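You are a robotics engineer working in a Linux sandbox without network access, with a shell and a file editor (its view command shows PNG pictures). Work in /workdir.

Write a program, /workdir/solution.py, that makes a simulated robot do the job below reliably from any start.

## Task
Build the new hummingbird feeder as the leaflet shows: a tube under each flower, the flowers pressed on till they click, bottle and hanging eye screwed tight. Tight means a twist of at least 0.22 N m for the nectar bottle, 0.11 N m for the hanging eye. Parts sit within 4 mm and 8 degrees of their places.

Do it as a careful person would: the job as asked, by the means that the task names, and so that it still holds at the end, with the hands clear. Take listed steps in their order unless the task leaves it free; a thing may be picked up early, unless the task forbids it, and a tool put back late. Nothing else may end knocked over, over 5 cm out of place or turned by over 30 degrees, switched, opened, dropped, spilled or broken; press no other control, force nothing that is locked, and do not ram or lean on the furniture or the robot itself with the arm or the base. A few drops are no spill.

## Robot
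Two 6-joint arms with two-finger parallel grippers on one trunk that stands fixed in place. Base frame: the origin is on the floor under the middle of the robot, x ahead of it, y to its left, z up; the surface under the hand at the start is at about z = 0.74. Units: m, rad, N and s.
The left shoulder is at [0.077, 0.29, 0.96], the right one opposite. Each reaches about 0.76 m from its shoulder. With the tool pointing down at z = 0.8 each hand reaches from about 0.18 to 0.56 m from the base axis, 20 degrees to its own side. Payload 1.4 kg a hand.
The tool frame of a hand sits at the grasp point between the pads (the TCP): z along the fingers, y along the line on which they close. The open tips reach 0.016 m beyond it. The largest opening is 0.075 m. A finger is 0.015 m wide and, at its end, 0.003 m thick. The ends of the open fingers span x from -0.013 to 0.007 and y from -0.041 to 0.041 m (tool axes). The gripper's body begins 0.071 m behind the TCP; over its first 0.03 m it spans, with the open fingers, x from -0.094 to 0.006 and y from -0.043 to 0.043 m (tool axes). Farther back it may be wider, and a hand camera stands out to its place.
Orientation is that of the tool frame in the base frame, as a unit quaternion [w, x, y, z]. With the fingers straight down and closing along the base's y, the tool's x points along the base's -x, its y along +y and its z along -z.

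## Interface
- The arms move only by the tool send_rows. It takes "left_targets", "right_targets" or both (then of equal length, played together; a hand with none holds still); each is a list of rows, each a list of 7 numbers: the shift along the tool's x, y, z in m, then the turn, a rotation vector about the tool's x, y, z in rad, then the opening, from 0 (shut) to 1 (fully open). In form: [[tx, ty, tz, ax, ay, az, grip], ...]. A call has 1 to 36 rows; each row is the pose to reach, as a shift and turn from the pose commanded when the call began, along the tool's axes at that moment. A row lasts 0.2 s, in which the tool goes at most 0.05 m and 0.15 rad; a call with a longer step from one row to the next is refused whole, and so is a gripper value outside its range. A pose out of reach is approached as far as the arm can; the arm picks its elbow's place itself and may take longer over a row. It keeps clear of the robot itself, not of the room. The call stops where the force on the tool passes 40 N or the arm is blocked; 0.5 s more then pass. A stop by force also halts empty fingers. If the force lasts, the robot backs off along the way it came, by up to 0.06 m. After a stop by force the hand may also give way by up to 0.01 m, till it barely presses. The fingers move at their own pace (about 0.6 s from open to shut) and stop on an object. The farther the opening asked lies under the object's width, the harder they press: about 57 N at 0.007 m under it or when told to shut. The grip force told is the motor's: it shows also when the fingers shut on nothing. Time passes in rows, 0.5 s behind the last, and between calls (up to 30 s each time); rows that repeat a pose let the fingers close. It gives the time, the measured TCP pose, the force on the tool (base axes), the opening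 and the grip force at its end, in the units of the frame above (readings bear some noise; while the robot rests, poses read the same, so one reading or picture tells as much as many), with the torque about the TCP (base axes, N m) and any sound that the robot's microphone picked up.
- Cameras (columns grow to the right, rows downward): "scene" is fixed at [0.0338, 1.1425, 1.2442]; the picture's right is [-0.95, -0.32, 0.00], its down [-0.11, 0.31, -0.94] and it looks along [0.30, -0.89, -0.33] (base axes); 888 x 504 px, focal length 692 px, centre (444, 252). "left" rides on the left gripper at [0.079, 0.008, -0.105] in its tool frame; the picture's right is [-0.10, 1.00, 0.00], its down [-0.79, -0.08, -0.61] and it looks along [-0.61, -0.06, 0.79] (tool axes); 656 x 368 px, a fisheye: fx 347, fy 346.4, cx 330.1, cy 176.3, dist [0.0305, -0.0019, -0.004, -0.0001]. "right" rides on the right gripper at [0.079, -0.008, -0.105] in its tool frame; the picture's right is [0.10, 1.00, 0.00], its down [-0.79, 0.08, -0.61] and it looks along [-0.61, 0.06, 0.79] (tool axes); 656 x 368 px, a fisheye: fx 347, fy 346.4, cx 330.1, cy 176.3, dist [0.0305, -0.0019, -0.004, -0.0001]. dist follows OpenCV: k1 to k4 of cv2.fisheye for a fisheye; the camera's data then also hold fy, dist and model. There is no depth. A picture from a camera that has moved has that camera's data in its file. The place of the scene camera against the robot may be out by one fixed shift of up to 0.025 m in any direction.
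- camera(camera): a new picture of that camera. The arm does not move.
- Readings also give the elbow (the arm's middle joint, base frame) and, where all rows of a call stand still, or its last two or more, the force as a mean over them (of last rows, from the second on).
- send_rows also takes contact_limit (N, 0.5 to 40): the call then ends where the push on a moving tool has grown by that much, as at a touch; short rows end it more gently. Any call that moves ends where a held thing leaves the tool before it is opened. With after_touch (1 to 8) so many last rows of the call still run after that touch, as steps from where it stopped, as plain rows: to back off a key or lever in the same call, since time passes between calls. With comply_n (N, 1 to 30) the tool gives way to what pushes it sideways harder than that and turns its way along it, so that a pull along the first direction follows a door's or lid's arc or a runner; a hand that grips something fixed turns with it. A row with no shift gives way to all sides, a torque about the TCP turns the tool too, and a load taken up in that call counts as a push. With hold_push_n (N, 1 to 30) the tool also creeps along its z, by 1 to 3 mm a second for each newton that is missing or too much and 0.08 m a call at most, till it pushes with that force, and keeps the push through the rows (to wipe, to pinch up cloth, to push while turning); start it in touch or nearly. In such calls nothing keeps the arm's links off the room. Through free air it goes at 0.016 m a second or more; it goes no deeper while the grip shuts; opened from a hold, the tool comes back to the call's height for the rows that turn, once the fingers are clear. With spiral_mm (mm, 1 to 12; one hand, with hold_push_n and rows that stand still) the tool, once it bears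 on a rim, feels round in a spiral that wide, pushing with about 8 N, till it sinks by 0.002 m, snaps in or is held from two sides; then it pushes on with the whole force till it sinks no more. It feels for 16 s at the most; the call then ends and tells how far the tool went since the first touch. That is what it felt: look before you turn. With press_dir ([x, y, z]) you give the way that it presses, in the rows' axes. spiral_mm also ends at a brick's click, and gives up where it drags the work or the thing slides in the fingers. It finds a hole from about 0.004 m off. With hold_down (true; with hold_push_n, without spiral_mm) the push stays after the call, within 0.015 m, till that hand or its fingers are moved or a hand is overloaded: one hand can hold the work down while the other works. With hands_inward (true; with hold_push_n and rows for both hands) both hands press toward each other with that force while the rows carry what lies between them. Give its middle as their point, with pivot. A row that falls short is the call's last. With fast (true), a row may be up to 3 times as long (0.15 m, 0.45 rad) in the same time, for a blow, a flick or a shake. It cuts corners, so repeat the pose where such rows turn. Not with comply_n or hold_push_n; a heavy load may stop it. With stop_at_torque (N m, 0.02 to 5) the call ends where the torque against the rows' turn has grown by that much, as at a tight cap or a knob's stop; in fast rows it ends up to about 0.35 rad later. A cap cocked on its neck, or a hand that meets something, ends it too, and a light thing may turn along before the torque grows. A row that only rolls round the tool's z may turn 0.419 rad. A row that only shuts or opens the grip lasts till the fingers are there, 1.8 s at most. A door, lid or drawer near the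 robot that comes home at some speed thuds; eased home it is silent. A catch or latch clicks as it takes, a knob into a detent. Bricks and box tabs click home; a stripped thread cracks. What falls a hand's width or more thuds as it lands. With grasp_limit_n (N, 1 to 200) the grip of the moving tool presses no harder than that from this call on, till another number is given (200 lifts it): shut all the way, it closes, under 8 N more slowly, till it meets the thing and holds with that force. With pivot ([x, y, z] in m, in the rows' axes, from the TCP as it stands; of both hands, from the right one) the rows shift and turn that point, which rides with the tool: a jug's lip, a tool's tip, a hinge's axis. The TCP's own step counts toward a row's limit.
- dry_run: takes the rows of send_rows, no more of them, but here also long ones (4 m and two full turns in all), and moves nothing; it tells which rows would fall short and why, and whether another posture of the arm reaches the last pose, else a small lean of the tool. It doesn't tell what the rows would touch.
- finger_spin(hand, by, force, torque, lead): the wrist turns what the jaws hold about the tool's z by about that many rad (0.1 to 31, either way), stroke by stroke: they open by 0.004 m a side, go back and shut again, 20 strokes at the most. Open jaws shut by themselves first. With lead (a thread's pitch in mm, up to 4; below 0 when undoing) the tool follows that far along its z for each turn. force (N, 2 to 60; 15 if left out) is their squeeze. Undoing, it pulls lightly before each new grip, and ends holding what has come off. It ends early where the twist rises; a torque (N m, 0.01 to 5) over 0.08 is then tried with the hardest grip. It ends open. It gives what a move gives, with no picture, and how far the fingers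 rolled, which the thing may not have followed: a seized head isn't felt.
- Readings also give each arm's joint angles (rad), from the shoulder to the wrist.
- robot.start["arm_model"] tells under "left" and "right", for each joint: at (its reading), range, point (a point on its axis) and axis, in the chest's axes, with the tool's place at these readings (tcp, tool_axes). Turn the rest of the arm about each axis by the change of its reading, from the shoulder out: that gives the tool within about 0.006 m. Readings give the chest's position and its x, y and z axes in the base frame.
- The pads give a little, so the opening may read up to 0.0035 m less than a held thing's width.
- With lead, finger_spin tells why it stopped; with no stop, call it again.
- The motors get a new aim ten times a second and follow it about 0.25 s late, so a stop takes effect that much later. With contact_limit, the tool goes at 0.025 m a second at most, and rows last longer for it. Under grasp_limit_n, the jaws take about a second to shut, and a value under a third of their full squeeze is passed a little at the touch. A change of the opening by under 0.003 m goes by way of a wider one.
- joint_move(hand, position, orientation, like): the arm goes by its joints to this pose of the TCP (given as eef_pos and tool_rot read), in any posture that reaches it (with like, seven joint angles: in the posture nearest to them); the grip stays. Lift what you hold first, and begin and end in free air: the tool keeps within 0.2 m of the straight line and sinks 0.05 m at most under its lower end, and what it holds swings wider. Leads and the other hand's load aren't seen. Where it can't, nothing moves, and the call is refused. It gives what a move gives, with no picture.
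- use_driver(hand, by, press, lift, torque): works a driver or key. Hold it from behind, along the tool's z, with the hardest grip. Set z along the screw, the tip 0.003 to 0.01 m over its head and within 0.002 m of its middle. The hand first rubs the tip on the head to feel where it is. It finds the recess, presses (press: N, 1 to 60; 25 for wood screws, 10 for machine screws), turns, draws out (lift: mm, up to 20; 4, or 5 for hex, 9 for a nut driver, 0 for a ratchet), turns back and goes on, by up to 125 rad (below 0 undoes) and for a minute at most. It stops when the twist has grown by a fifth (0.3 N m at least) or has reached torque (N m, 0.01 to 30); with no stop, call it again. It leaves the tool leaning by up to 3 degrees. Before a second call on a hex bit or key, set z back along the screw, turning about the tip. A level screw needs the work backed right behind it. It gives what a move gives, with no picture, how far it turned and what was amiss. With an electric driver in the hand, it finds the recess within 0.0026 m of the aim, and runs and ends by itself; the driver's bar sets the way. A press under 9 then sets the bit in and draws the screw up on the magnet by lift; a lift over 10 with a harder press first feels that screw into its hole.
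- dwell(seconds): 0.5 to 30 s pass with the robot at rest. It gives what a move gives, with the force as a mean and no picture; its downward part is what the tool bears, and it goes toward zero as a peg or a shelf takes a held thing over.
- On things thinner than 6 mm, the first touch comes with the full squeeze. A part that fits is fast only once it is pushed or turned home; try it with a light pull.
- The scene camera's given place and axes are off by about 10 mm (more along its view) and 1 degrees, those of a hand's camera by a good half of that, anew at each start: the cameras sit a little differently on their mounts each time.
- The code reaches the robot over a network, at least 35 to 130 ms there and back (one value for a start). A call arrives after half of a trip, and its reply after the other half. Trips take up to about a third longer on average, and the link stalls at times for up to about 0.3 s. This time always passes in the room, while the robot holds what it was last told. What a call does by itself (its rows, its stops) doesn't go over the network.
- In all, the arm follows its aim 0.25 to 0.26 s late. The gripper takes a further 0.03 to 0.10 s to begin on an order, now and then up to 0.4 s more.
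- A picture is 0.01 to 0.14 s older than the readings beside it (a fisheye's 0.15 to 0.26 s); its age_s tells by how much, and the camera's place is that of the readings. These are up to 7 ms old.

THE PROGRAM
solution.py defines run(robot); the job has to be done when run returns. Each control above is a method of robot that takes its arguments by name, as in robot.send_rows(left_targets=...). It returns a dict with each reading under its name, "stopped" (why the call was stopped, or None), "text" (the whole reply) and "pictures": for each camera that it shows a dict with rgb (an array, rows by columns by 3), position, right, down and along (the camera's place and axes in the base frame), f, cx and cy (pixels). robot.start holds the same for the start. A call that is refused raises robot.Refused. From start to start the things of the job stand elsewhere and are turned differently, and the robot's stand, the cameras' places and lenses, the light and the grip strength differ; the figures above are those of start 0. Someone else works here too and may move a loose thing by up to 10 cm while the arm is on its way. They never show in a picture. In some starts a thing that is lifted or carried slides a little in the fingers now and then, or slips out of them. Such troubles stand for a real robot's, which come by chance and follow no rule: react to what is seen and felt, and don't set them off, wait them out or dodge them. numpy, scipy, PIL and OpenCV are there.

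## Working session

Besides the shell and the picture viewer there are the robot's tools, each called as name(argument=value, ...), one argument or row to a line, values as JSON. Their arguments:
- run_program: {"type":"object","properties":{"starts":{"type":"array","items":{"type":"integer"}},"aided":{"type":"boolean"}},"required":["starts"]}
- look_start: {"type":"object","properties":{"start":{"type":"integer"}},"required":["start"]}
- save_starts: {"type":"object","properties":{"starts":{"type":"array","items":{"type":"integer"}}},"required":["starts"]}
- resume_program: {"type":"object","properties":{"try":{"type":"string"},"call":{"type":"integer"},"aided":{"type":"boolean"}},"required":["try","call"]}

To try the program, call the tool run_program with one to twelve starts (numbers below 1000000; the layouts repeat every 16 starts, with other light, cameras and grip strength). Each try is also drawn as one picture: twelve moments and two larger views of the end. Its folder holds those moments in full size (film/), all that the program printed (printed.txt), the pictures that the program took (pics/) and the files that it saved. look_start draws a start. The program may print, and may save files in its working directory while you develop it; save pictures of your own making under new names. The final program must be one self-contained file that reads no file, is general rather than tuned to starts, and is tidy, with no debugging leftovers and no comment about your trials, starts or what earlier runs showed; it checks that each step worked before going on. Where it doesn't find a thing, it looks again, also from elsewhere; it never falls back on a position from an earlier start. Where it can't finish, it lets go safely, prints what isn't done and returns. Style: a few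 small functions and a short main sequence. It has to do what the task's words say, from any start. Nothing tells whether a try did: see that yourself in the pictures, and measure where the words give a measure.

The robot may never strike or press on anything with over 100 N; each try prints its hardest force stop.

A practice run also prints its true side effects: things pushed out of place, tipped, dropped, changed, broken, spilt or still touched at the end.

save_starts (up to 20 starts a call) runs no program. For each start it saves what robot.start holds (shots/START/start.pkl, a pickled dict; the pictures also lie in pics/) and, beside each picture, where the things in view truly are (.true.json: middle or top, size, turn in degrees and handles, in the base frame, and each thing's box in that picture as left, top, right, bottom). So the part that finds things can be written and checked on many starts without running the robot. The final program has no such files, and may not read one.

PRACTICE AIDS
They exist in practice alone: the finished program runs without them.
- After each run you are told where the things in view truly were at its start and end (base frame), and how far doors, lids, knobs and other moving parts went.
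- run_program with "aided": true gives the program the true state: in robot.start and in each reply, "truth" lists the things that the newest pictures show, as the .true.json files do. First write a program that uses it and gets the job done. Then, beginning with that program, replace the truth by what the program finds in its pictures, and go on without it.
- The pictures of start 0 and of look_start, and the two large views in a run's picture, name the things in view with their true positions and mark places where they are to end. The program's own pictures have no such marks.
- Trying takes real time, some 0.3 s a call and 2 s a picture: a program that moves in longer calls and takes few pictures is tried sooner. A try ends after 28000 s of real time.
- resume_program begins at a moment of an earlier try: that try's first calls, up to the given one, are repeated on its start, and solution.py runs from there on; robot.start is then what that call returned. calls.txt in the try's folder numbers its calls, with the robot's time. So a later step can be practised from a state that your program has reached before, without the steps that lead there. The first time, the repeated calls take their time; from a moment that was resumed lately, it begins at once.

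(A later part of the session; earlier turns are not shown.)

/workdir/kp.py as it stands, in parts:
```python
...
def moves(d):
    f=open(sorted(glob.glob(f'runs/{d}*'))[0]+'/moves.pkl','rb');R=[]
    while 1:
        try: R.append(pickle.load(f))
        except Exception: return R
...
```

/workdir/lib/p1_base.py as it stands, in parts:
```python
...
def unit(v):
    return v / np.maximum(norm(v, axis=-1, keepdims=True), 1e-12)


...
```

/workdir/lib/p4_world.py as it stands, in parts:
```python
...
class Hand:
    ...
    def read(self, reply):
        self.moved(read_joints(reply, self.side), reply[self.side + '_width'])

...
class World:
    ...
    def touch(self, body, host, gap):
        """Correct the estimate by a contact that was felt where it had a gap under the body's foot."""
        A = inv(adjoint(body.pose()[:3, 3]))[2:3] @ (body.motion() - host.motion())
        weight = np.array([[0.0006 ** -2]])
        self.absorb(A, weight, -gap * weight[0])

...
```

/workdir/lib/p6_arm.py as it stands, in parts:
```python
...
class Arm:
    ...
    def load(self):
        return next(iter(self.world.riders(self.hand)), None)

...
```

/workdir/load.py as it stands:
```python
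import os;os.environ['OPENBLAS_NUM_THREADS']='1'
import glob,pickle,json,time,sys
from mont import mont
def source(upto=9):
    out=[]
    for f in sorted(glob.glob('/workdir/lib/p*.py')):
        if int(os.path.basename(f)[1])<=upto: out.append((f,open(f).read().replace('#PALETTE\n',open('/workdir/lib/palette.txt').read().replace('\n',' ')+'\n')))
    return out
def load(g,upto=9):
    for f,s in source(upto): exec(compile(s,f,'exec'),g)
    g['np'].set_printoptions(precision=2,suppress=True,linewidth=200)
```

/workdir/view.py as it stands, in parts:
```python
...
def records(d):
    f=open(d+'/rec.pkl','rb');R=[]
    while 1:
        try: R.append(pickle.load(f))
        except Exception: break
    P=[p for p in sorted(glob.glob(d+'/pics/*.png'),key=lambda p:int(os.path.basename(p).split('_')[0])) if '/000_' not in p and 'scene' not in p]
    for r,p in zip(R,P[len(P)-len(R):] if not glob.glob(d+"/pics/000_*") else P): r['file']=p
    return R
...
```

```bash
cd /workdir && awk '/PICK flower/{p=1} /PICK perch/{p=0} p' runs/021_start32/log.txt | cut -c1-110 | head -120
```

```text
212 t316 PICK flower(423 -361 749 l0 h43 c2) right tilt 7 w30 o49 cost 0.0 
227 t337   held w 28.4 [-0.0 -0.0 21.7] q0.89
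227 t337 FIT [431.4 -111.8] right tilt 5 r414 q3 1.38 q5 -0.0 q6 -0.1
235 t346   aimed [0.1 0.4 12.8] 0.9 10.0 q0.89
236 t348   down 2.5 [1.8 1.3 9.7]
237 t351   stirred [0.8 0.9 9.9]
238 t351   touched [1.7 0.9 9.7] [-1.9 -0.1]
242 t355   aimed [0.3 -0.2 12.8] 0.3 2.9 q0.89
243 t358   down 2.5 [0.8 -0.3 9.2]
244 t360   stirred [-0.0 -0.1 9.5]
245 t360   touched [0.3 -0.2 9.6] [-0.2 -0.3]
249 t365   aimed [0.6 -0.2 12.5] 0.7 5.2 q0.86
250 t367   down 2.5 [-0.7 -0.2 1.0]
251 t369   reply send_rows  {'heard': 'snap'}
251 t369   down 0 [-0.5 -0.3 -0.0]
255 t373   after [-0.7 -0.1 -0.1] 3.4 q0.92 True
255 t373 PICK flower(425 -425 749 l0 h109 c2) right tilt 7 w30 o49 cost 0.1 
267 t389   held w 28.2 [1.4 -0.1 21.5] q0.90
267 t389 FIT [419.4 -18.4] right tilt 6 r456 q3 1.08 q5 -0.0 q6 -0.4
280 t406   aimed [-0.6 -0.1 10.9] 6.7 1.7 q0.87
281 t408   down 2.5 [-0.4 -0.9 8.5]
282 t410   stirred [-1.3 -1.2 7.8]
283 t410   touched [-1.3 -0.7 8.2] [1.3 0.7]
291 t423   aimed [-0.6 -0.5 11.6] -2.0 2.8 q0.86
292 t425   down 2.5 [-1.0 -0.6 0.9]
293 t427   reply send_rows  {'heard': 'snap'}
293 t427   down 0 [-1.2 -1.0 -0.4]
297 t431   after [-0.1 -0.7 -0.1] 2.8 q0.91 True
297 t431 PICK flower(278 -304 749 l0 h27 c2) right tilt 7 w30 o49 cost 0.2 
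309 t448   held w 28.4 [0.8 -0.0 23.0] q0.91
309 t448 FIT [390.3 -70.6] right tilt 5 r401 q3 1.47 q5 0.0 q6 0.1
318 t460   aimed [-0.2 -0.5 13.7] 0.3 5.6 q0.87
319 t463   down 2.5 [1.1 0.3 9.5]
320 t465   stirred [0.6 0.2 9.9]
321 t465   touched [1.4 0.7 9.6] [-1.5 -0.0]
326 t472   aimed [-0.6 -0.3 12.1] -1.1 2.4 q0.90
327 t475   down 2.5 [-0.5 0.2 8.7]
328 t477   stirred [-0.1 -0.7 8.6]
329 t477   touched [-0.1 -0.3 8.7] [0.2 -0.2]
337 t488   aimed [0.3 -0.2 11.1] -4.2 6.0 q0.86
338 t491   down 2.5 [1.3 0.7 7.4]
339 t493   stirred [0.8 0.2 6.5]
340 t493   touched [-0.4 -0.4 7.1] [0.5 -0.2]
344 t498   aimed [-0.2 -0.7 11.2] -1.4 7.4 q0.87
345 t500   down 2.5 [1.6 0.6 9.6]
346 t503   stirred [0.7 0.4 9.6]
347 t503   touched [2.2 1.2 9.4] [-2.5 0.0]
354 t513   aimed [0.6 0.1 12.0] -1.6 4.7 q0.87
355 t515   down 2.5 [0.8 0.8 8.9]
356 t518   stirred [0.4 0.3 9.1]
357 t518   touched [0.8 1.0 8.9] [-1.2 0.5]
361 t522   aimed [0.5 0.6 12.0] -0.5 10.6 q0.86
362 t525   down 2.5 [1.7 1.1 8.7]
363 t527   stirred [1.2 0.8 8.8]
364 t527   touched [2.1 0.8 9.0] [-2.2 -0.3]
371 t536   aimed [-0.2 -0.6 11.6] 0.1 5.9 q0.87
372 t538   down 2.5 [2.4 1.3 9.1]
373 t541   stirred [1.7 0.6 9.1]
374 t541   touched [-0.1 0.0 9.2] [0.1 0.0]
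376 t543   aimed [-0.5 0.4 13.5] -3.0 7.2 q0.86
377 t545   down 2.5 [1.4 0.7 9.3]
378 t548   stirred [1.1 0.5 9.5]
379 t548   touched [3.6 2.8 9.6] [-4.5 0.8]
380 t550 MISHAP the flower did not go in
382 t553 FIT [484.6 -89.0] right tilt 4 r474 q3 0.91 q5 -0.0 q6 -0.8
394 t569   aimed [-0.0 0.2 12.3] 2.1 1.5 q0.83
395 t572   down 2.5 [1.2 0.7 9.0]
396 t574   stirred [1.3 0.1 9.3]
397 t574   touched [1.5 0.9 9.2] [-1.3 -1.1]
402 t581   aimed [-0.0 -0.1 12.5] -0.4 4.5 q0.83
403 t584   down 2.5 [1.3 -0.6 8.5]
404 t586   stirred [0.8 -0.2 8.7]
405 t586   touched [1.1 0.5 9.0] [-0.8 -1.0]
409 t591   aimed [0.7 0.3 12.5] -2.4 10.7 q0.83
410 t593   down 2.5 [0.3 1.2 3.7]
411 t595   reply send_rows  {'heard': 'snap'}
411 t595   down 0 [-0.2 0.6 -0.8]
415 t599   after [0.2 -0.6 -0.1] 3.0 q0.89 True
415 t599 PICK flower(584 -451 749 l0 h73 c2) right tilt 21 w30 o49 cost 0.4 
427 t615   held w 28.5 [6.0 0.1 21.6] q0.90
427 t615 FIT [477.9 -30.5] right tilt 20 r496 q3 1.21 q5 -0.1 q6 -0.5
437 t630   aimed [0.2 -0.2 11.0] 2.0 2.3 q0.87
438 t632   down 2.5 [-1.1 -0.2 -0.1]
439 t634   reply send_rows  {'heard': 'snap'}
439 t634   down 0 [-1.2 -1.0 -2.2]
443 t638   after [-0.5 -0.5 -0.8] 3.5 q0.86 True
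443 t638 PICK flower(662 -233 749 l1 h33 c2) right tilt 35 w30 o49 cost 1.0 
455 t653   held w 28.5 [7.5 0.0 21.9] q0.82
455 t653 FIT [391.4 -70.7] right tilt 32 r398 q3 2.03 q5 -0.3 q6 -0.7
467 t672   aimed [0.2 -0.2 11.9] 0.4 6.2 q0.77
468 t674   down 2.5 [2.2 1.4 7.1]
469 t677   stirred [1.7 -0.8 6.2]
470 t677   touched [-0.6 -2.9 7.6] [2.5 -0.5]
477 t686   aimed [0.6 0.0 11.8] 1.3 4.6 q0.80
478 t689   down 2.5 [2.8 2.6 8.6]
479 t692   stirred [2.4 3.4 8.6]
480 t692   touched [2.7 3.3 8.7] [-3.4 -1.4]
484 t695   aimed [0.2 -0.3 11.7] -2.0 4.2 q0.76
485 t697   down 2.5 [-0.8 -0.9 0.5]
486 t699   reply send_rows  {'heard': 'snap'}
486 t699   down 0 [-0.5 -1.9 -1.4]
490 t703   after [-0.7 -0.9 -1.6] 4.9 q0.83 True
```

```bash
cd /workdir; grep -l spiral runs/*/calls.txt; awk '/PICK perch/{p=1} p' runs/021_start45/log.txt | cut -c1-110 | head -150
```

```text
446 t658 PICK perch(315 -462 764 l0 h91 c2) right tilt 7 w56 o75 cost 0.1 
457 t674   held w 54.8 [1.9 0.5 45.6] q0.90
457 t674 FIT [317.0 -138.4] right tilt 5 r301 q3 2.06 q5 -0.0 q6 -0.1
468 t691   aimed [-0.3 0.0 17.2] -2.1 7.8 q0.91
469 t693   down 8.5 [0.0 0.1 12.5]
470 t696   stirred [-0.2 -0.1 12.6]
471 t696   touched [-0.4 -0.1 13.7] [0.3 0.1]
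473 t698   aimed [0.2 0.3 18.7] -4.5 2.9 q0.94
474 t701   down 8.5 [1.2 0.7 6.7]
475 t702   down 0 [1.3 0.7 -2.2]
479 t707   after [0.2 -0.2 -0.6] 1.7 q0.86 True
479 t707 PICK perch(315 -423 764 l0 h91 c2) right tilt 14 w56 o75 cost 0.2 
490 t722   held w 54.9 [6.8 0.1 46.0] q0.94
490 t722 FIT [503.8 -73.9] right tilt 13 r495 q3 1.04 q5 0.1 q6 0.4
499 t738   aimed [0.5 0.7 15.8] -1.8 6.5 q0.94
500 t740   down 8.5 [1.7 0.7 6.7]
501 t742   down 0 [1.1 1.0 -3.3]
505 t746   after [-0.3 0.2 -1.0] 1.8 q0.94 True
505 t746 PICK perch(313 -379 764 l0 h92 c2) right tilt 14 w56 o75 cost 0.2 
517 t764   held w 54.7 [11.3 -0.3 43.5] q0.86
517 t764 FIT [430.9 23.7] right tilt 18 r490 q3 1.22 q5 -0.2 q6 -0.6
524 t777   aimed [0.2 -0.8 19.2] 2.4 2.5 q0.96
525 t780   down 8.5 [-0.8 -0.4 13.2]
526 t782   stirred [-0.6 -0.6 13.2]
527 t782   touched [-0.1 -0.9 14.1] [0.9 -0.2]
531 t787   aimed [-0.0 -0.5 17.4] -1.6 2.3 q0.96
532 t789   down 8.5 [-0.1 -0.5 13.5]
533 t792   stirred [-0.5 -0.1 13.6]
534 t792   touched [0.2 -0.4 14.1] [0.3 -0.3]
536 t794   aimed [-0.5 -0.4 16.8] -3.2 10.4 q0.94
537 t796   down 8.5 [0.0 0.5 13.4]
538 t799   stirred [0.5 -0.1 13.6]
539 t799   touched [0.0 -0.6 14.2] [0.6 -0.2]
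544 t806   aimed [0.0 -0.9 16.4] -0.3 4.2 q0.95
545 t808   down 8.5 [-1.0 -0.8 13.3]
546 t811   stirred [-1.6 0.3 13.6]
547 t811   touched [0.1 0.1 14.1] [-0.1 -0.0]
552 t818   aimed [-0.4 -0.6 16.5] -2.6 10.2 q0.92
553 t820   down 8.5 [1.7 0.8 10.5]
554 t822   down 0 [1.7 0.7 -2.0]
558 t827   after [0.1 -0.2 -1.3] 1.1 q0.94 True
558 t827 PICK perch(312 -329 765 l0 h92 c2) right tilt 7 w56 o75 cost 0.4 
570 t845   held w 55.0 [1.8 -0.0 46.9] q0.94
570 t845 FIT [315.2 -15.4] right tilt 6 r382 q3 1.75 q5 0.1 q6 1.4
577 t856   aimed [-0.1 -0.4 18.0] -0.0 11.9 q0.89
578 t859   down 8.5 [-0.5 2.1 13.5]
579 t861   stirred [-0.7 1.7 13.6]
580 t861   touched [-0.2 1.1 14.1] [0.8 0.8]
585 t869   aimed [0.3 -0.8 16.5] -2.7 8.8 q0.92
586 t871   down 8.5 [1.7 0.2 11.0]
587 t873   down 0 [1.0 -0.6 -1.9]
591 t878   after [-0.0 -0.2 -0.5] 1.2 q0.90 True
591 t878 PICK perch(312 -281 765 l0 h92 c2) right tilt 0 w56 o75 cost 0.6 
604 t898   held w 54.9 [-1.4 -0.0 46.7] q0.93
604 t898 FIT [431.4 -175.9] right tilt -1 r391 q3 1.69 q5 -0.0 q6 -1.5
610 t904   aimed [-0.5 0.7 18.1] -3.5 2.9 q0.87
611 t907   down 8.5 [1.5 1.3 13.0]
612 t909   stirred [1.0 1.0 13.0]
613 t909   touched [1.7 1.0 13.9] [-0.5 -1.9]
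618 t916   aimed [0.7 0.4 18.9] -1.1 3.2 q0.89
619 t918   down 8.5 [0.4 0.8 13.4]
620 t921   stirred [0.3 -0.2 13.5]
621 t921   touched [0.5 -0.2 14.1] [0.4 -0.5]
626 t928   aimed [-0.1 -0.4 16.9] -2.4 10.0 q0.91
627 t931   down 8.5 [0.5 1.2 13.9]
628 t934   stirred [0.2 0.6 14.0]
629 t934   touched [0.9 -0.4 14.3] [0.7 -0.8]
635 t941   aimed [-0.2 -0.1 17.7] -1.6 9.3 q0.87
636 t944   down 8.5 [-1.1 0.4 7.2]
637 t946   down 0 [-1.1 0.5 -1.9]
641 t950   after [-0.3 0.2 -0.5] 0.7 q0.87 True
641 t950 PICK ring(263 374 743 l0 h1 c2) left tilt 14 w36 o55 cost 0.5 
657 t978   held w 33.3 [1.6 -0.0 18.5] q0.66
657 t978 FIT [398.4 -77.5] left tilt 14 r504 q3 1.13 q5 0.1 q6 0.1
666 t992   aimed [0.4 0.2 18.5] 1.1 3.9 q0.70
667 t994   down 9.0 [0.2 -1.0 10.9]
668 t996   down 0 [-0.2 -0.5 -1.0]
672 t1000   after [0.2 0.4 -0.7] 2.9 q0.88 True
679 t1016 PICK bottle(513 -239 805 l0 h1 c1) right tilt 7 w56 o75 cost 0.0 
691 t1032   held w 54.7 [8.4 -0.3 81.0] q0.68
691 t1032 FIT [398.4 -77.0] right tilt 7 r404 q3 1.36 q5 -0.0 q6 0.0
702 t1048   aimed [0.1 -0.4 6.0] -1.2 5.4 q0.75
703 t1050   down 0 [-0.9 0.6 0.5]
704 t1052   down 0 [-1.1 0.7 0.3]
705 t1056   stroke 60.0 [397.2 -75.6 801.8]
709 t1061   after [-0.2 -0.3 -0.2] 9.8 q0.77 True
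720 t1087   stroke 90.0 [398.7 -76.8 799.9]
724 t1092   after [-0.0 -0.2 -0.9] 7.8 q0.72 True
733 t1112   stroke 120.0 [397.4 -77.0 799.2]
737 t1117   after [-0.1 -0.3 -1.9] 8.6 q0.87 True
747 t1142   stroke 100.0 [399.0 -75.7 797.7]
751 t1146   after [-0.1 -0.1 -2.6] 6.4 q0.75 True
762 t1171   stroke 110.0 [397.6 -77.5 797.6]
766 t1176   after [-0.1 -0.3 -3.7] 8.2 q0.87 True
777 t1199   stroke 130.0 [397.3 -77.3 796.5]
781 t1204   after [-0.0 -0.3 -4.7] 7.8 q0.86 True
790 t1223   reply send_rows stopped in row 19 (right hand): the torque grew by the amount asked; the commanded
790 t1223   stroke -290.0 [400.0 -75.4 796.2]
791 t1224   tighten 280.0 123.1 [400.9 -77.6 795.1]
792 t1226   tighten 310.0 121.0 [401.0 -77.8 795.1]
793 t1227   tighten 330.0 118.9 [401.0 -77.8 795.1]
794 t1228   tighten 360.0 117.5 [401.0 -77.8 795.1]
795 t1229   tighten 310.0 115.4 [401.0 -77.7 795.1]
796 t1230   tighten 280.0 113.3 [400.9 -77.8 795.1]
797 t1232   tighten 330.0 111.4 [400.9 -77.8 795.1]
798 t1233   tighten 310.0 110.0 [401.0 -77.8 795.1]
799 t1234   tighten 350.0 108.6 [400.9 -77.8 795.2]
800 t1235   tighten 330.0 106.5 [400.9 -77.8 795.2]
801 t1236   tighten 350.0 104.4 [400.9 -77.6 795.2]
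802 t1238   tighten 370.0 102.5 [400.9 -77.7 795.2]
806 t1242   after [0.1 0.0 -5.2] 5.4 q0.68 True
816 t1260   reply send_rows stopped in row 3 (right hand): the torque grew by the amount asked; the commanded 
816 t1260   stroke -270.0 [397.0 -78.7 795.9]
817 t1261   tighten 260.0 1807.0 [397.4 -80.1 795.2]
818 t1262   tighten 290.0 1805.9 [397.5 -80.3 795.1]
819 t1264   tighten 310.0 1803.7 [397.6 -80.3 795.1]
820 t1265   tighten 270.0 1803.6 [397.6 -80.2 795.1]
821 t1266   tighten 270.0 1803.0 [397.6 -80.3 795.1]
822 t1267   tighten 290.0 1801.8 [397.6 -80.2 795.1]
823 t1268   tighten 330.0 1800.0 [397.5 -80.2 795.1]
824 t1270   tighten 300.0 1800.1 [397.7 -80.2 795.1]
825 t1271   tighten 290.0 1798.9 [397.8 -80.2 795.1]
826 t1272   tighten 330.0 1799.0 [397.6 -80.2 795.1]
827 t1273   tighten 260.0 1799.0 [397.7 -80.2 795.1]
828 t1274   tighten 200.0 1796.6 [397.8 -80.3 795.1]
832 t1279   after [-0.5 0.3 -5.5] 13.0 q0.65 True
841 t1293   reply send_rows stopped in row 3 (right hand): the torque grew by the amount asked; the commanded 
841 t1293   stroke -340.0 [398.3 -79.8 796.1]
842 t1295   tighten 350.0 2316.7 [398.7 -80.5 795.2]
843 t1296   tighten 380.0 2315.0 [398.9 -80.6 795.2]
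844 t1297   tighten 370.0 2313.1 [399.2 -80.6 795.0]
845 t1298   tighten 330.0 2311.2 [399.1 -80.7 795.0]
846 t1300   tighten 340.0 2310.6 [399.1 -80.7 795.0]
847 t1301   tighten 310.0 2309.8 [399.2 -80.6 795.0]
848 t1302   tighten 280.0 2300.3 [400.1 -81.3 795.1]
849 t1303   tighten 340.0 2294.8 [400.3 -81.7 794.9]
850 t1304   tighten 290.0 2294.8 [400.3 -81.6 795.0]
851 t1306   tighten 300.0 2293.1 [400.4 -81.7 794.9]
852 t1307   tighten 310.0 2293.1 [400.4 -81.7 794.9]
853 t1308   tighten 310.0 2292.5 [400.3 -81.7 794.9]
857 t1312   after [-0.2 -0.6 -5.8] 7.9 q0.64 True
867 t1327   reply send_rows stopped in row 3 (right hand): the torque grew by the amount asked; the commanded 
867 t1327   stroke -330.0 [399.7 -82.8 795.8]
868 t1328   tighten 250.0 2300.6 [400.5 -83.8 795.2]
869 t1330   tighten 380.0 2298.0 [400.7 -84.1 795.1]
870 t1331   tighten 340.0 2297.8 [400.7 -84.2 795.1]
871 t1332   tighten 340.0 2295.8 [400.7 -84.2 795.2]
872 t1333   tighten 360.0 2295.1 [400.7 -84.2 795.2]
873 t1334   tighten 330.0 2294.7 [400.8 -84.2 795.2]
874 t1336   tighten 330.0 2292.9 [400.7 -84.2 795.2]
```

```bash
cd /workdir && for s in 32 33; do awk '/PICK bottle/{p=1} p' runs/021_start$s/log.txt | grep -E "stroke|tighten" | cut -c1-110 ; done; python - <<'E'
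import pickle,numpy as np
np.set_printoptions(precision=2,suppress=True,linewidth=200)
for s,a,b in ((45,788,803),(32,860,885)):
    f=open(f'runs/021_start{s}/moves.pkl','rb')
    while 1:
        try: m=pickle.load(f)
        except: break
        if a<=m[0]<=b: print(m[0],m[6],((m[2]-m[3])*1000).round(),m[3],m[4])
E
sed -n '790,794p' runs/021_start45/calls.txt | cut -c1-300; grep -n "def screw" -A22 lib018/p7_job.py
```

```text
756 t1105   stroke 100.0 [439.7 -65.0 801.0]
770 t1135   stroke 90.0 [439.0 -63.4 800.0]
784 t1162   stroke 110.0 [438.0 -61.5 799.7]
799 t1192   stroke 70.0 [437.8 -61.3 798.2]
812 t1216   stroke 70.0 [437.5 -61.2 797.2]
826 t1245   stroke 70.0 [439.0 -61.6 796.4]
838 t1265   stroke -150.0 [438.6 -62.0 796.0]
839 t1266   tighten 330.0 561.7 [439.2 -64.3 795.2]
840 t1267   tighten 370.0 550.6 [439.4 -64.5 795.2]
841 t1268   tighten 360.0 542.9 [439.4 -64.5 795.1]
842 t1270   tighten 390.0 535.5 [439.4 -64.6 795.1]
843 t1271   tighten 430.0 529.9 [439.4 -64.7 795.1]
844 t1272   tighten 420.0 526.6 [439.4 -64.6 795.1]
845 t1273   tighten 380.0 523.0 [439.3 -64.6 795.2]
846 t1274   tighten 440.0 518.2 [439.4 -64.5 795.1]
847 t1275   tighten 470.0 514.1 [439.3 -64.5 795.2]
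848 t1276   tighten 470.0 510.8 [439.3 -64.6 795.2]
849 t1278   tighten 450.0 507.1 [439.3 -64.5 795.2]
850 t1279   tighten 430.0 503.8 [439.4 -64.7 795.2]
861 t1293   stroke -340.0 [440.4 -64.7 795.9]
862 t1294   tighten 260.0 1740.9 [440.6 -66.7 795.1]
863 t1295   tighten 330.0 1738.3 [440.7 -67.0 795.1]
864 t1296   tighten 290.0 1736.4 [440.7 -67.0 795.1]
865 t1297   tighten 300.0 1734.6 [440.7 -67.0 795.1]
866 t1299   tighten 300.0 1733.5 [440.6 -67.0 795.1]
867 t1300   tighten 340.0 1731.2 [440.7 -66.9 795.0]
868 t1301   tighten 300.0 1729.8 [440.7 -66.9 795.0]
869 t1302   tighten 260.0 1729.8 [440.7 -66.9 795.0]
870 t1303   tighten 230.0 1728.6 [440.8 -67.0 795.0]
871 t1304   tighten 250.0 1727.3 [440.8 -67.0 795.1]
872 t1306   tighten 290.0 1726.4 [440.8 -67.0 795.1]
873 t1307   tighten 260.0 1725.2 [440.7 -66.8 795.1]
887 t1326   stroke -130.0 [440.4 -63.7 795.8]
888 t1327   tighten 540.0 2289.4 [440.5 -64.2 794.9]
803 t1173   stroke 130.0 [357.2 53.9 801.6]
817 t1204   stroke 40.0 [357.3 56.4 801.4]
831 t1232   stroke 50.0 [355.7 56.1 800.2]
844 t1260   stroke 100.0 [356.9 55.9 799.3]
857 t1287   stroke 40.0 [356.1 55.8 798.1]
870 t1316   stroke 20.0 [356.5 56.2 796.8]
884 t1340   stroke -340.0 [358.0 57.2 796.5]
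885 t1341   tighten 280.0 333.3 [358.7 55.3 795.1]
886 t1342   tighten 230.0 330.8 [358.8 55.1 795.0]
887 t1344   tighten 260.0 329.2 [358.9 55.1 794.9]
888 t1345   tighten 260.0 327.1 [358.9 55.1 794.9]
889 t1346   tighten 210.0 325.7 [358.8 55.1 795.0]
890 t1347   tighten 240.0 323.8 [358.9 55.1 795.0]
891 t1348   tighten 250.0 322.4 [358.9 55.1 795.0]
892 t1349   tighten 260.0 320.4 [358.9 55.1 795.0]
893 t1350   tighten 230.0 319.1 [358.9 55.2 795.0]
894 t1352   tighten 240.0 317.7 [359.0 55.2 795.0]
895 t1353   tighten 210.0 315.7 [359.2 55.0 794.9]
896 t1354   tighten 290.0 315.0 [359.0 55.0 795.0]
788 grip [-1. -1.  2. -5. -5.  0.] [ 0.56  0.55  1.5   1.03 -0.27 -1.28] [-0.3   0.4  -0.6  -0.02 -0.03 -0.01]
789 grip [-2. -1.  2. -4. -6.  0.] [ 0.57  0.55  1.5   1.03 -0.27 -1.28] [ 0.3   0.8   1.2  -0.13  0.11  0.02]
790 follow [0. 0. 0. 0. 0. 0.] [0.58 0.51 1.58 0.84 0.1  0.41] [ 0.8   0.8   1.   -0.04  0.04 -0.29]
791 follow [-2. 55. 22. 19. 23. 78.] [0.58 0.51 1.58 0.84 0.1  0.42] [-3.1  -3.4   7.9   0.1  -0.02  0.28]
792 follow [-6. 58. 21. 20. 25. 81.] [0.58 0.51 1.58 0.84 0.1  0.42] [-3.4  -2.2   9.2   0.18 -0.13  0.31]
793 follow [-5. 58. 21. 20. 26. 81.] [0.58 0.51 1.58 0.85 0.1  0.42] [-4.   -2.5   8.9   0.11 -0.14  0.33]
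794 follow [-5. 58. 21. 20. 27. 82.] [0.58 0.51 1.58 0.85 0.1  0.42] [-4.5  -1.9   7.9   0.09 -0.19  0.36]
795 follow [-5. 58. 21. 20. 27. 81.] [0.58 0.51 1.58 0.85 0.1  0.42] [-4.7  -2.9   9.2   0.14 -0.14  0.31]
796 follow [-5. 58. 21. 19. 27. 81.] [0.58 0.51 1.58 0.85 0.1  0.43] [-4.2  -2.4   9.1   0.06 -0.14  0.28]
797 follow [-6. 57. 21. 20. 26. 81.] [0.58 0.51 1.58 0.85 0.11 0.43] [-3.4  -3.4   7.9   0.08 -0.17  0.33]
798 follow [-5. 58. 21. 20. 27. 82.] [0.58 0.51 1.58 0.85 0.11 0.43] [-3.8  -1.9   8.8   0.13 -0.15  0.31]
799 follow [-6. 58. 21. 19. 26. 82.] [0.58 0.51 1.58 0.85 0.11 0.43] [-4.2  -2.7   8.8   0.15 -0.21  0.35]
800 follow [-5. 58. 21. 20. 27. 81.] [0.58 0.51 1.58 0.85 0.11 0.43] [-3.9  -2.7   9.2   0.25 -0.2   0.33]
801 follow [-5. 58. 21. 20. 27. 81.] [0.58 0.51 1.58 0.85 0.11 0.43] [-3.4  -2.8   9.    0.4  -0.26  0.35]
802 follow [-5. 58. 21. 20. 27. 81.] [0.58 0.51 1.58 0.85 0.11 0.44] [-2.8  -3.1   8.5   0.41 -0.26  0.37]
803 follow [-1. -2.  3. -4.  4.  3.] [0.58 0.51 1.58 0.85 0.1  0.43] [-3.3  -1.    1.3   0.36 -0.36 -0.18]
860 grip [  0.  -9.   3. -12.   1.  28.] [ 0.55  0.78  1.13  1.21 -0.23 -1.28] [-1.8  -0.8   0.1  -0.05  0.2   0.03]
861 follow [0. 0. 0. 0. 0. 0.] [ 0.55  0.77  1.15  1.19 -0.22 -1.23] [-2.    0.2   0.   -0.12  0.22 -0.34]
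862 follow [ -3.  19.  47. -23.  18.  78.] [ 0.54  0.77  1.15  1.19 -0.22 -1.22] [ 3.3   1.5   7.4  -0.12  0.54  0.26]
863 follow [ -5.  20.  49. -24.  20.  81.] [ 0.54  0.77  1.16  1.19 -0.22 -1.22] [ 3.2   0.9   7.7  -0.14  0.34  0.33]
864 follow [ -6.  19.  50. -25.  21.  81.] [ 0.54  0.77  1.16  1.19 -0.22 -1.22] [ 2.7   2.    7.6  -0.08  0.35  0.29]
865 follow [ -6.  19.  50. -25.  21.  81.] [ 0.54  0.77  1.15  1.19 -0.22 -1.22] [ 3.2   2.4   7.8  -0.09  0.3   0.3 ]
866 follow [ -6.  19.  50. -25.  21.  82.] [ 0.54  0.77  1.15  1.19 -0.22 -1.22] [ 2.6   2.4   8.   -0.03  0.12  0.3 ]
867 follow [ -6.  19.  49. -24.  21.  81.] [ 0.54  0.77  1.16  1.19 -0.22 -1.21] [ 2.6   1.9   8.5   0.04 -0.01  0.34]
868 follow [ -6.  19.  50. -25.  21.  82.] [ 0.54  0.77  1.16  1.19 -0.22 -1.21] [ 1.2   1.1   7.3   0.07 -0.21  0.3 ]
869 follow [ -6.  19.  50. -25.  21.  83.] [ 0.54  0.77  1.16  1.19 -0.22 -1.21] [ 0.8   2.    7.1   0.09 -0.28  0.26]
870 follow [ -7.  19.  50. -24.  19.  81.] [ 0.54  0.77  1.16  1.19 -0.21 -1.21] [ 0.7   1.5   7.5   0.13 -0.35  0.23]
871 follow [ -6.  21.  48. -23.  20.  82.] [ 0.54  0.77  1.16  1.18 -0.21 -1.21] [ 1.2   1.6   7.6   0.12 -0.42  0.25]
872 follow [ -6.  19.  50. -25.  21.  82.] [ 0.54  0.77  1.16  1.18 -0.21 -1.21] [ 1.4   1.4   8.2   0.13 -0.34  0.29]
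873 follow [ -6.  19.  50. -25.  21.  82.] [ 0.54  0.77  1.16  1.18 -0.21 -1.21] [ 1.    1.8   8.2   0.11 -0.32  0.26]
874 follow [-1. -6.  2. -4.  3.  7.] [ 0.55  0.77  1.15  1.18 -0.22 -1.21] [-4.2  -0.7   0.6   0.15 -0.39 -0.3 ]
875 grip [-2. -5.  1. -4.  4. 30.] [ 0.55  0.77  1.16  1.18 -0.22 -1.24] [-1.2   0.1  -0.9   0.   -0.01 -0.07]
876 follow [  0. -19.  18. -20.   1.  48.] [ 0.54  0.77  1.06  1.29 -0.22 -1.29] [ 2.    1.6  -0.4  -0.03 -0.01  0.  ]
878 follow [  0. -16.  14. -18.  -1.  40.] [ 0.54  0.82  0.98  1.44 -0.23 -1.82] [-0.7  -1.   -1.   -0.04  0.01  0.  ]
880 follow [ -0.  -6.  12. -19.  -0.  46.] [ 0.55  0.82  1.05  1.37 -0.23 -1.81] [-1.8  -1.   -0.1  -0.01  0.   -0.01]
882 follow [ -2. -11.  14. -21.   0.  41.] [ 0.55  0.83  1.05  1.37 -0.23 -1.81] [-3.5  -1.1  -0.5  -0.03 -0.04 -0.01]
883 shake [ -0. -10.  13. -18.   1.  46.] [ 0.55  0.83  1.05  1.37 -0.23 -1.81] [ 0.3  -0.4  -0.5   0.   -0.01 -0.03]
884 shake [ -0. -12.  16. -25.  -2.  45.] [ 0.55  0.83  1.05  1.38 -0.23 -1.81] [-3.6  -3.2  -1.6   0.    0.   -0.01]
885 grip [ -1. -11.  14. -21.  -2.  45.] [ 0.55  0.83  1.05  1.38 -0.23 -1.81] [-0.3  -0.3   1.1  -0.02  0.04  0.02]
790 1223.1 s send_rows
791 1224.3 s send_rows
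792 1225.5 s send_rows
793 1226.7 s send_rows
794 1227.9 s send_rows
305:    def screw(self, arm):
306-        """Turn the held part by one stroke; once it resists, go on in small steps until the twist is reached."""
307-        body, (seat,) = arm.load, self.seats(arm.load.kind)
308-        twist, draw = THREADS[body.kind]
309-        axis = body.pose()[:3, 3]
310-        reply = arm.turn(axis, sweep(arm.hand, axis, arm.hand.T), push=4, stop_at_torque=0.4 * twist)
311-        note('  stroke', reply[arm.side + '_ft_torque'][2], offset(body, seat))
312-        for _ in range(12 if reply['stopped'] else 0):
313-            reply = arm.turn(axis, 0.02, push=10, twist=twist)
314-            note('  tighten', reply[arm.side + '_ft_torque'][2], heading(arm.hand.T @ DOWN), offset(body, seat))
315-            if reply[arm.side + '_ft_torque'][2] >= twist:
316-                body.fast = True
317-                break
318-        self.release(arm, self.basin, max(arm.hand.width, 0.028) + 0.019)
319-        self.confirm(arm, body)
320-        note('  after', offset(body, seat), lean(body.pose()), 'q%.2f' % body.quality)
321-
322-    def finish(self, body):
323-        """Go on with a part that is on its seat but not yet home."""
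324-        plan = plan_stroke(self.world, body)
325-        if not plan:
326-            raise Hopeless(f'no hand can get at the {body.kind}')
327-        arm = self.use(plan.side)
```

```bash
cd /workdir && cat > bias.py <<'E'
# per try: aim offset in tool axes (x toward the camera side), success; seated offsets
from view import *
import re,collections
D=collections.defaultdict(list);S=collections.defaultdict(list)
for d in sorted(glob.glob('runs/%s_start*'%sys.argv[1])):
    R=records(d);calls=np.array([r['call'] for r in R]);kind=None;L=open(d+'/log.txt').read().split('\n')
    for i,a in enumerate(L):
        m=re.search(r'PICK (\w+).* (\w)\w+ tilt (-?\d+)',a)
        if m: kind,side,tilt=m[1],m[2],int(m[3]);touch=[]
        m=re.search(r'^(\d+) .*down (\S+) \[(.*)\]',a)
        if m:
            r=R[np.searchsorted(calls,int(m[1]))-1];y=unit(r['hand'][:2,1]);x=np.array([-y[1],y[0]]);o=np.array(m[3].split(),float);o=np.r_[o[:2]@x,o[:2]@y,o[2]]
            if 'stirred' in L[i+1] or 'touched' in L[i+1] or 'spiral' in L[i+1]: touch.append(o[2])
            elif m[2]=='0': S[kind].append((d[-2:],side,tilt,o,touch[0] if touch else np.nan,len(touch)))
for k,v in S.items():
    O=np.array([x[3] for x in v]);print(k,'mean',O.mean(0),'sd',O.std(0),'touch',np.nanmean([x[4] for x in v]).round(1),np.nanstd([x[4] for x in v]).round(1))
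    if k in sys.argv[2:]:
        for x in v: print('  ',*x)
E
python bias.py 021 tube flower perch 2>/dev/null
```

```text
cover mean [ 1.17 -0.49 -0.4 ] sd [0.45 0.38 0.9 ] touch nan nan
tube mean [-0.15  0.03  1.75] sd [0.72 0.66 1.11] touch 19.7 1.0
   32 l 7 [-0.8   0.08  0.8 ] nan 0
   32 r 7 [ 0.04 -0.09  2.1 ] nan 0
   32 r 7 [ 0.32 -0.    2.2 ] nan 0
   32 l 21 [-1.06  0.13  2.  ] nan 0
   32 l 28 [-1.2   0.65  2.2 ] nan 0
   33 r 7 [-0.38 -0.51  1.1 ] nan 0
   33 l 14 [-1.04  0.78  1.2 ] nan 0
   33 r 21 [0.23 0.28 1.2 ] nan 0
   33 l 21 [-0.64 -0.41  3.1 ] nan 0
   33 l 35 [-0.42  0.85  2.4 ] 20.8 2
   36 r 7 [0.08 0.63 0.4 ] nan 0
   36 r 21 [ 0.26 -0.11  1.6 ] nan 0
   36 l 42 [0.31 0.05 4.8 ] 19.9 14
   36 r 42 [0.94 1.83 1.1 ] nan 0
   36 l 49 [-1.22 -1.13  2.8 ] nan 0
   45 l 7 [ 0.61 -0.53  0.8 ] nan 0
   45 l 7 [ 1.53 -0.3  -0.6 ] nan 0
   45 r 7 [ 0.24 -0.21  2.7 ] 18.4 1
   45 l 7 [-0.43 -0.82  1.5 ] nan 0
   45 l 21 [-0.47 -0.55  1.6 ] nan 0
flower mean [ 0.96  0.26 -1.69] sd [0.64 0.6  1.  ] touch 8.3 0.9
   32 r 7 [ 0.58  0.02 -0.  ] 9.7 2
   32 r 7 [ 1.49  0.46 -0.4 ] 8.5 1
   32 r 7 [-0.51  0.37 -0.8 ] 9.5 10
   32 r 21 [ 1.49  0.46 -2.2 ] nan 0
   32 r 35 [ 1.95 -0.22 -1.4 ] 7.1 2
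   33 r 7 [ 0.24  0.48 -1.6 ] 7.9 2
   33 r 7 [ 1.71  0.79 -0.8 ] 9.4 2
   33 r 7 [ 0.77  0.51 -2.1 ] nan 0
   33 r 35 [ 0.76 -0.04 -3.8 ] nan 0
   36 r 14 [ 1.16  1.97 -3.5 ] 7.0 1
   36 r 42 [ 0.51  0.28 -2.  ] nan 0
   36 r 7 [ 0.35  0.53 -1.  ] 8.6 2
   45 r 7 [ 0.36 -0.27 -1.5 ] nan 0
   45 r 14 [ 1.61 -0.98 -2.1 ] 7.8 4
   45 r 14 [ 0.97 -0.44 -1.2 ] 9.1 2
   45 r 35 [ 1.71  0.15 -3.  ] 7.3 1
   45 r 7 [ 1.2   0.29 -1.4 ] 8.1 1
perch mean [-0.88  0.09 -2.17] sd [0.48 0.63 0.42] touch 13.1 0.4
   32 r 7 [-0.31  0.47 -2.2 ] 13.3 3
   32 r 7 [-0.69  0.79 -3.1 ] nan 0
   32 r 7 [-0.54 -0.56 -2.  ] 12.8 3
   32 r 21 [-0.19 -0.12 -2.4 ] 12.6 3
   32 r 28 [-1.43 -0.2  -2.2 ] 13.5 1
   33 l 7 [-0.91 -0.17 -1.8 ] nan 0
   33 l 21 [-0.71  0.33 -2.  ] nan 0
   33 r 7 [-1.31  0.95 -1.9 ] nan 0
   33 r 21 [-0.28  0.22 -2.5 ] nan 0
   33 r 28 [-0.89 -0.06 -1.9 ] 13.7 1
   36 r 7 [-0.28  0.29 -1.6 ] nan 0
   36 r 7 [-2.   -0.96 -2.1 ] nan 0
   36 r 14 [-0.66  0.25 -2.1 ] nan 0
   45 r 7 [-1.46 -0.22 -2.2 ] 12.5 1
   45 r 14 [-1.11  0.99 -3.3 ] nan 0
   45 r 14 [-1.19 -1.41 -2.  ] 13.2 4
   45 r 7 [-1.16  0.1  -1.9 ] 13.5 1
   45 r 0 [-0.82  0.89 -1.9 ] 13.0 3
ring mean [ 0.27 -0.43 -0.93] sd [0.59 0.11 0.17] touch nan nan
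bottle mean [0.72 0.95 0.13] sd [0.17 0.2  0.25] touch nan nan
```

```bash
cd /workdir && grep -vE "aimed|down|stirred" runs/021_start36/log.txt | cut -c1-130 | head -90
```

```text
31 t56 SURVEY {} basin(487 -132 773 l0 h8 c2) perch(410 -533 765 l0 h84 c1)
31 t56 PICK cover(578 113 751 l0 h52 c2) left tilt 28 w38 o57 cost 0.5 
47 t84   held w 36.0 [9.0 -0.2 22.6] q0.75
47 t84 FIT [487.0 -132.4] left tilt 29 r605 q3 0.84 q5 0.1 q6 0.1
57 t100   reply send_rows stopped in row 5 (left hand): the force on the tool passed its limit at 40 N (the readings {}
57 t100 MISHAP stopped in row 5 (left hand): the force on the tool passed its limit at 40 N (the readings are from after the stop)
59 t104 SET [550.0 260.0] lean 0 left tilt 25 r490 q3 1.69 q5 -0.1 q6 -0.1
68 t120   lies cover(550 260 751 l0 h60 c2)
68 t120 PICK cover(550 260 751 l0 h60 c2) left tilt 35 w38 o57 cost 0.8 
80 t135   held w 36.7 [10.8 0.1 22.0] q0.62
80 t135 FIT [488.8 -139.2] left tilt 35 r610 q3 0.93 q5 -0.3 q6 -0.4
109 t186   after [0.7 0.6 0.1] 2.0 q0.84 True
109 t186 PICK tube(339 -136 756 l0 h1 c2) right tilt 7 w14 o33 cost 0.0 
125 t213   held w 12.9 [1.9 0.2 36.7] q0.67
125 t213 FIT [442.8 -108.8] right tilt 6 r426 q3 1.41 q5 0.0 q6 -0.0
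140 t232   after [-0.3 0.0 -0.6] 1.6 q0.81 True
140 t232 PICK tube(352 164 756 l0 h1 c2) right tilt 21 w14 o33 cost 0.2 
151 t246   held w 13.1 [8.9 0.4 35.8] q0.55
151 t246 FIT [536.0 -126.9] right tilt 21 r502 q3 1.33 q5 -0.0 q6 0.0
169 t272   after [-0.4 -0.2 -1.0] 0.7 q0.73 True
169 t272 PICK tube(719 260 756 l0 h-0 c2) left tilt 42 w14 o33 cost 1.5 
190 t306   held w 13.0 [17.4 0.1 26.1] q0.81
190 t306 FIT [495.3 -83.3] left tilt 43 r576 q3 1.33 q5 0.6 q6 0.7
205 t332   touched [0.7 -0.6 20.9] [-0.4 0.7]
210 t338   touched [0.5 -1.4 21.2] [-1.0 0.4]
221 t356   touched [0.5 -0.8 21.3] [-0.6 0.5]
231 t371   touched [0.5 -2.0 21.5] [-1.3 0.3]
243 t392   touched [3.7 -2.1 21.9] [-1.5 3.5]
252 t405   touched [0.2 -1.1 21.0] [-0.7 0.1]
260 t417   touched [1.1 -0.2 21.5] [-0.2 1.1]
268 t430   touched [2.0 -2.6 21.8] [-1.8 1.8]
269 t432 MISHAP the tube did not go in
283 t461 FIT [449.0 -167.0] left tilt 50 r600 q3 1.55 q5 0.2 q6 0.1
300 t488   touched [2.8 -1.9 21.3] [-1.9 1.5]
313 t511   touched [4.5 -3.4 21.4] [-3.4 2.3]
323 t525   touched [1.7 0.2 21.3] [-0.4 1.6]
333 t540   touched [3.7 -1.9 21.2] [-2.3 2.3]
346 t563   touched [3.6 -3.0 21.5] [-2.9 1.8]
358 t582   touched [2.1 -2.4 21.3] [-2.1 0.7]
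376 t612   after [-0.2 -0.0 -0.3] 0.5 q0.84 True
376 t612 PICK tube(653 -47 756 l0 h-1 c2) right tilt 42 w14 o33 cost 1.8 
388 t632 MISHAP the tube does not show where it was
395 t647 PICK tube(716 120 756 l0 h0 c2) left tilt 42 w14 o33 cost 1.9 
413 t677   reply send_rows stopped in row 5 (left hand): the force on the tool passed its limit at 40 N (the readings {}
413 t677 MISHAP stopped in row 5 (left hand): the force on the tool passed its limit at 40 N (the readings are from after the stop
414 t680 PICK tube(660 -42 756 l0 h-1 c2) left tilt 49 w14 o33 cost 2.4 
423 t691 MISHAP the tube does not show where it was
433 t714 PICK tube(653 -48 756 l0 h-4 c1) right tilt 42 w14 o33 cost 2.8 
445 t731   held w 12.8 [21.6 0.2 28.9] q0.73
445 t731 FIT [495.7 -84.7] right tilt 44 r481 q3 2.02 q5 -0.1 q6 -0.1
462 t754   after [-0.4 0.3 -0.3] 1.3 q0.76 True
462 t754 PICK tube(718 121 756 l0 h0 c2) left tilt 49 w14 o33 cost 3.2 
479 t783   held w 12.8 [21.0 -0.6 27.8] q0.69
479 t783 FIT [507.8 -178.6] left tilt 49 r649 q3 0.99 q5 0.5 q6 0.5
493 t803   after [-0.1 0.3 0.0] 0.1 q0.56 False
493 t803 PICK flower(545 -300 750 l1 h58 c2) right tilt 7 w30 o49 cost 0.0 
508 t827   held w 28.5 [-0.4 0.0 21.7] q0.84
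508 t827 FIT [506.8 -181.1] right tilt 5 r460 q3 1.12 q5 -0.0 q6 -0.2
527 t858   touched [2.2 0.4 8.5] [-2.1 -0.7]
534 t867   touched [0.3 -0.2 8.5] [-0.2 -0.3]
542 t878   touched [1.2 -0.1 8.5] [-1.0 -0.6]
548 t886   reply send_rows  {'heard': 'snap'}
552 t890   after [0.0 -0.5 -0.2] 4.7 q0.85 True
552 t890 PICK flower(340 -375 749 l1 h79 c2) right tilt 7 w30 o49 cost 0.1 
564 t908   held w 28.4 [0.9 0.2 22.1] q0.92
564 t908 FIT [441.9 -110.5] right tilt 5 r425 q3 1.39 q5 0.0 q6 -0.0
579 t931   touched [0.8 0.2 9.3] [-0.8 -0.2]
591 t951   touched [2.7 1.6 9.4] [-3.1 0.0]
601 t966   touched [1.6 0.4 9.1] [-1.6 -0.5]
608 t976   touched [3.1 1.8 9.3] [-3.6 -0.1]
619 t992   touched [-0.2 -0.2 8.6] [0.2 -0.1]
624 t999   touched [1.1 0.8 8.9] [-1.3 0.1]
633 t1015   reply send_rows  {'heard': 'snap'}
637 t1019   after [-1.1 -0.1 -0.7] 4.4 q0.89 True
637 t1019 PICK flower(347 -431 749 l0 h81 c2) right tilt 14 w30 o49 cost 0.1 
648 t1034   held w 28.5 [2.3 0.0 21.9] q0.86
648 t1034 FIT [534.0 -128.7] right tilt 12 r502 q3 0.97 q5 -0.0 q6 -0.2
661 t1055   touched [2.5 -0.7 8.1] [-1.6 -2.1]
665 t1061   reply send_rows  {'heard': 'snap'}
669 t1065   after [-1.0 -0.0 -1.0] 3.3 q0.85 True
669 t1065 PICK flower(701 -284 749 l2 h51 c2) right tilt 42 w30 o49 cost 1.4 
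681 t1081   held w 28.5 [10.5 0.5 20.9] q0.84
681 t1081 FIT [494.4 -85.5] right tilt 39 r480 q3 1.81 q5 -0.4 q6 -0.5
695 t1102   reply send_rows  {'heard': 'snap'}
699 t1106   after [-0.2 -0.0 -0.1] 5.6 q0.83 True
699 t1106 PICK flower(756 -451 749 l1 h85 c2) right tilt 52 w30 o49 cost 6.1 TO TABLE
708 t1123 MISHAP the fingers did not get round the flower
709 t1126 PICK flower(756 -451 749 l1 h85 c2) right tilt 52 w30 o49 cost 7.2 TO TABLE
725 t1148   held w 28.2 [15.1 0.2 32.2] q0.88
725 t1148 SET [445.0 -260.0] lean 0 right tilt 48 r373 q3 2.57 q5 0.0 q6 0.1
```

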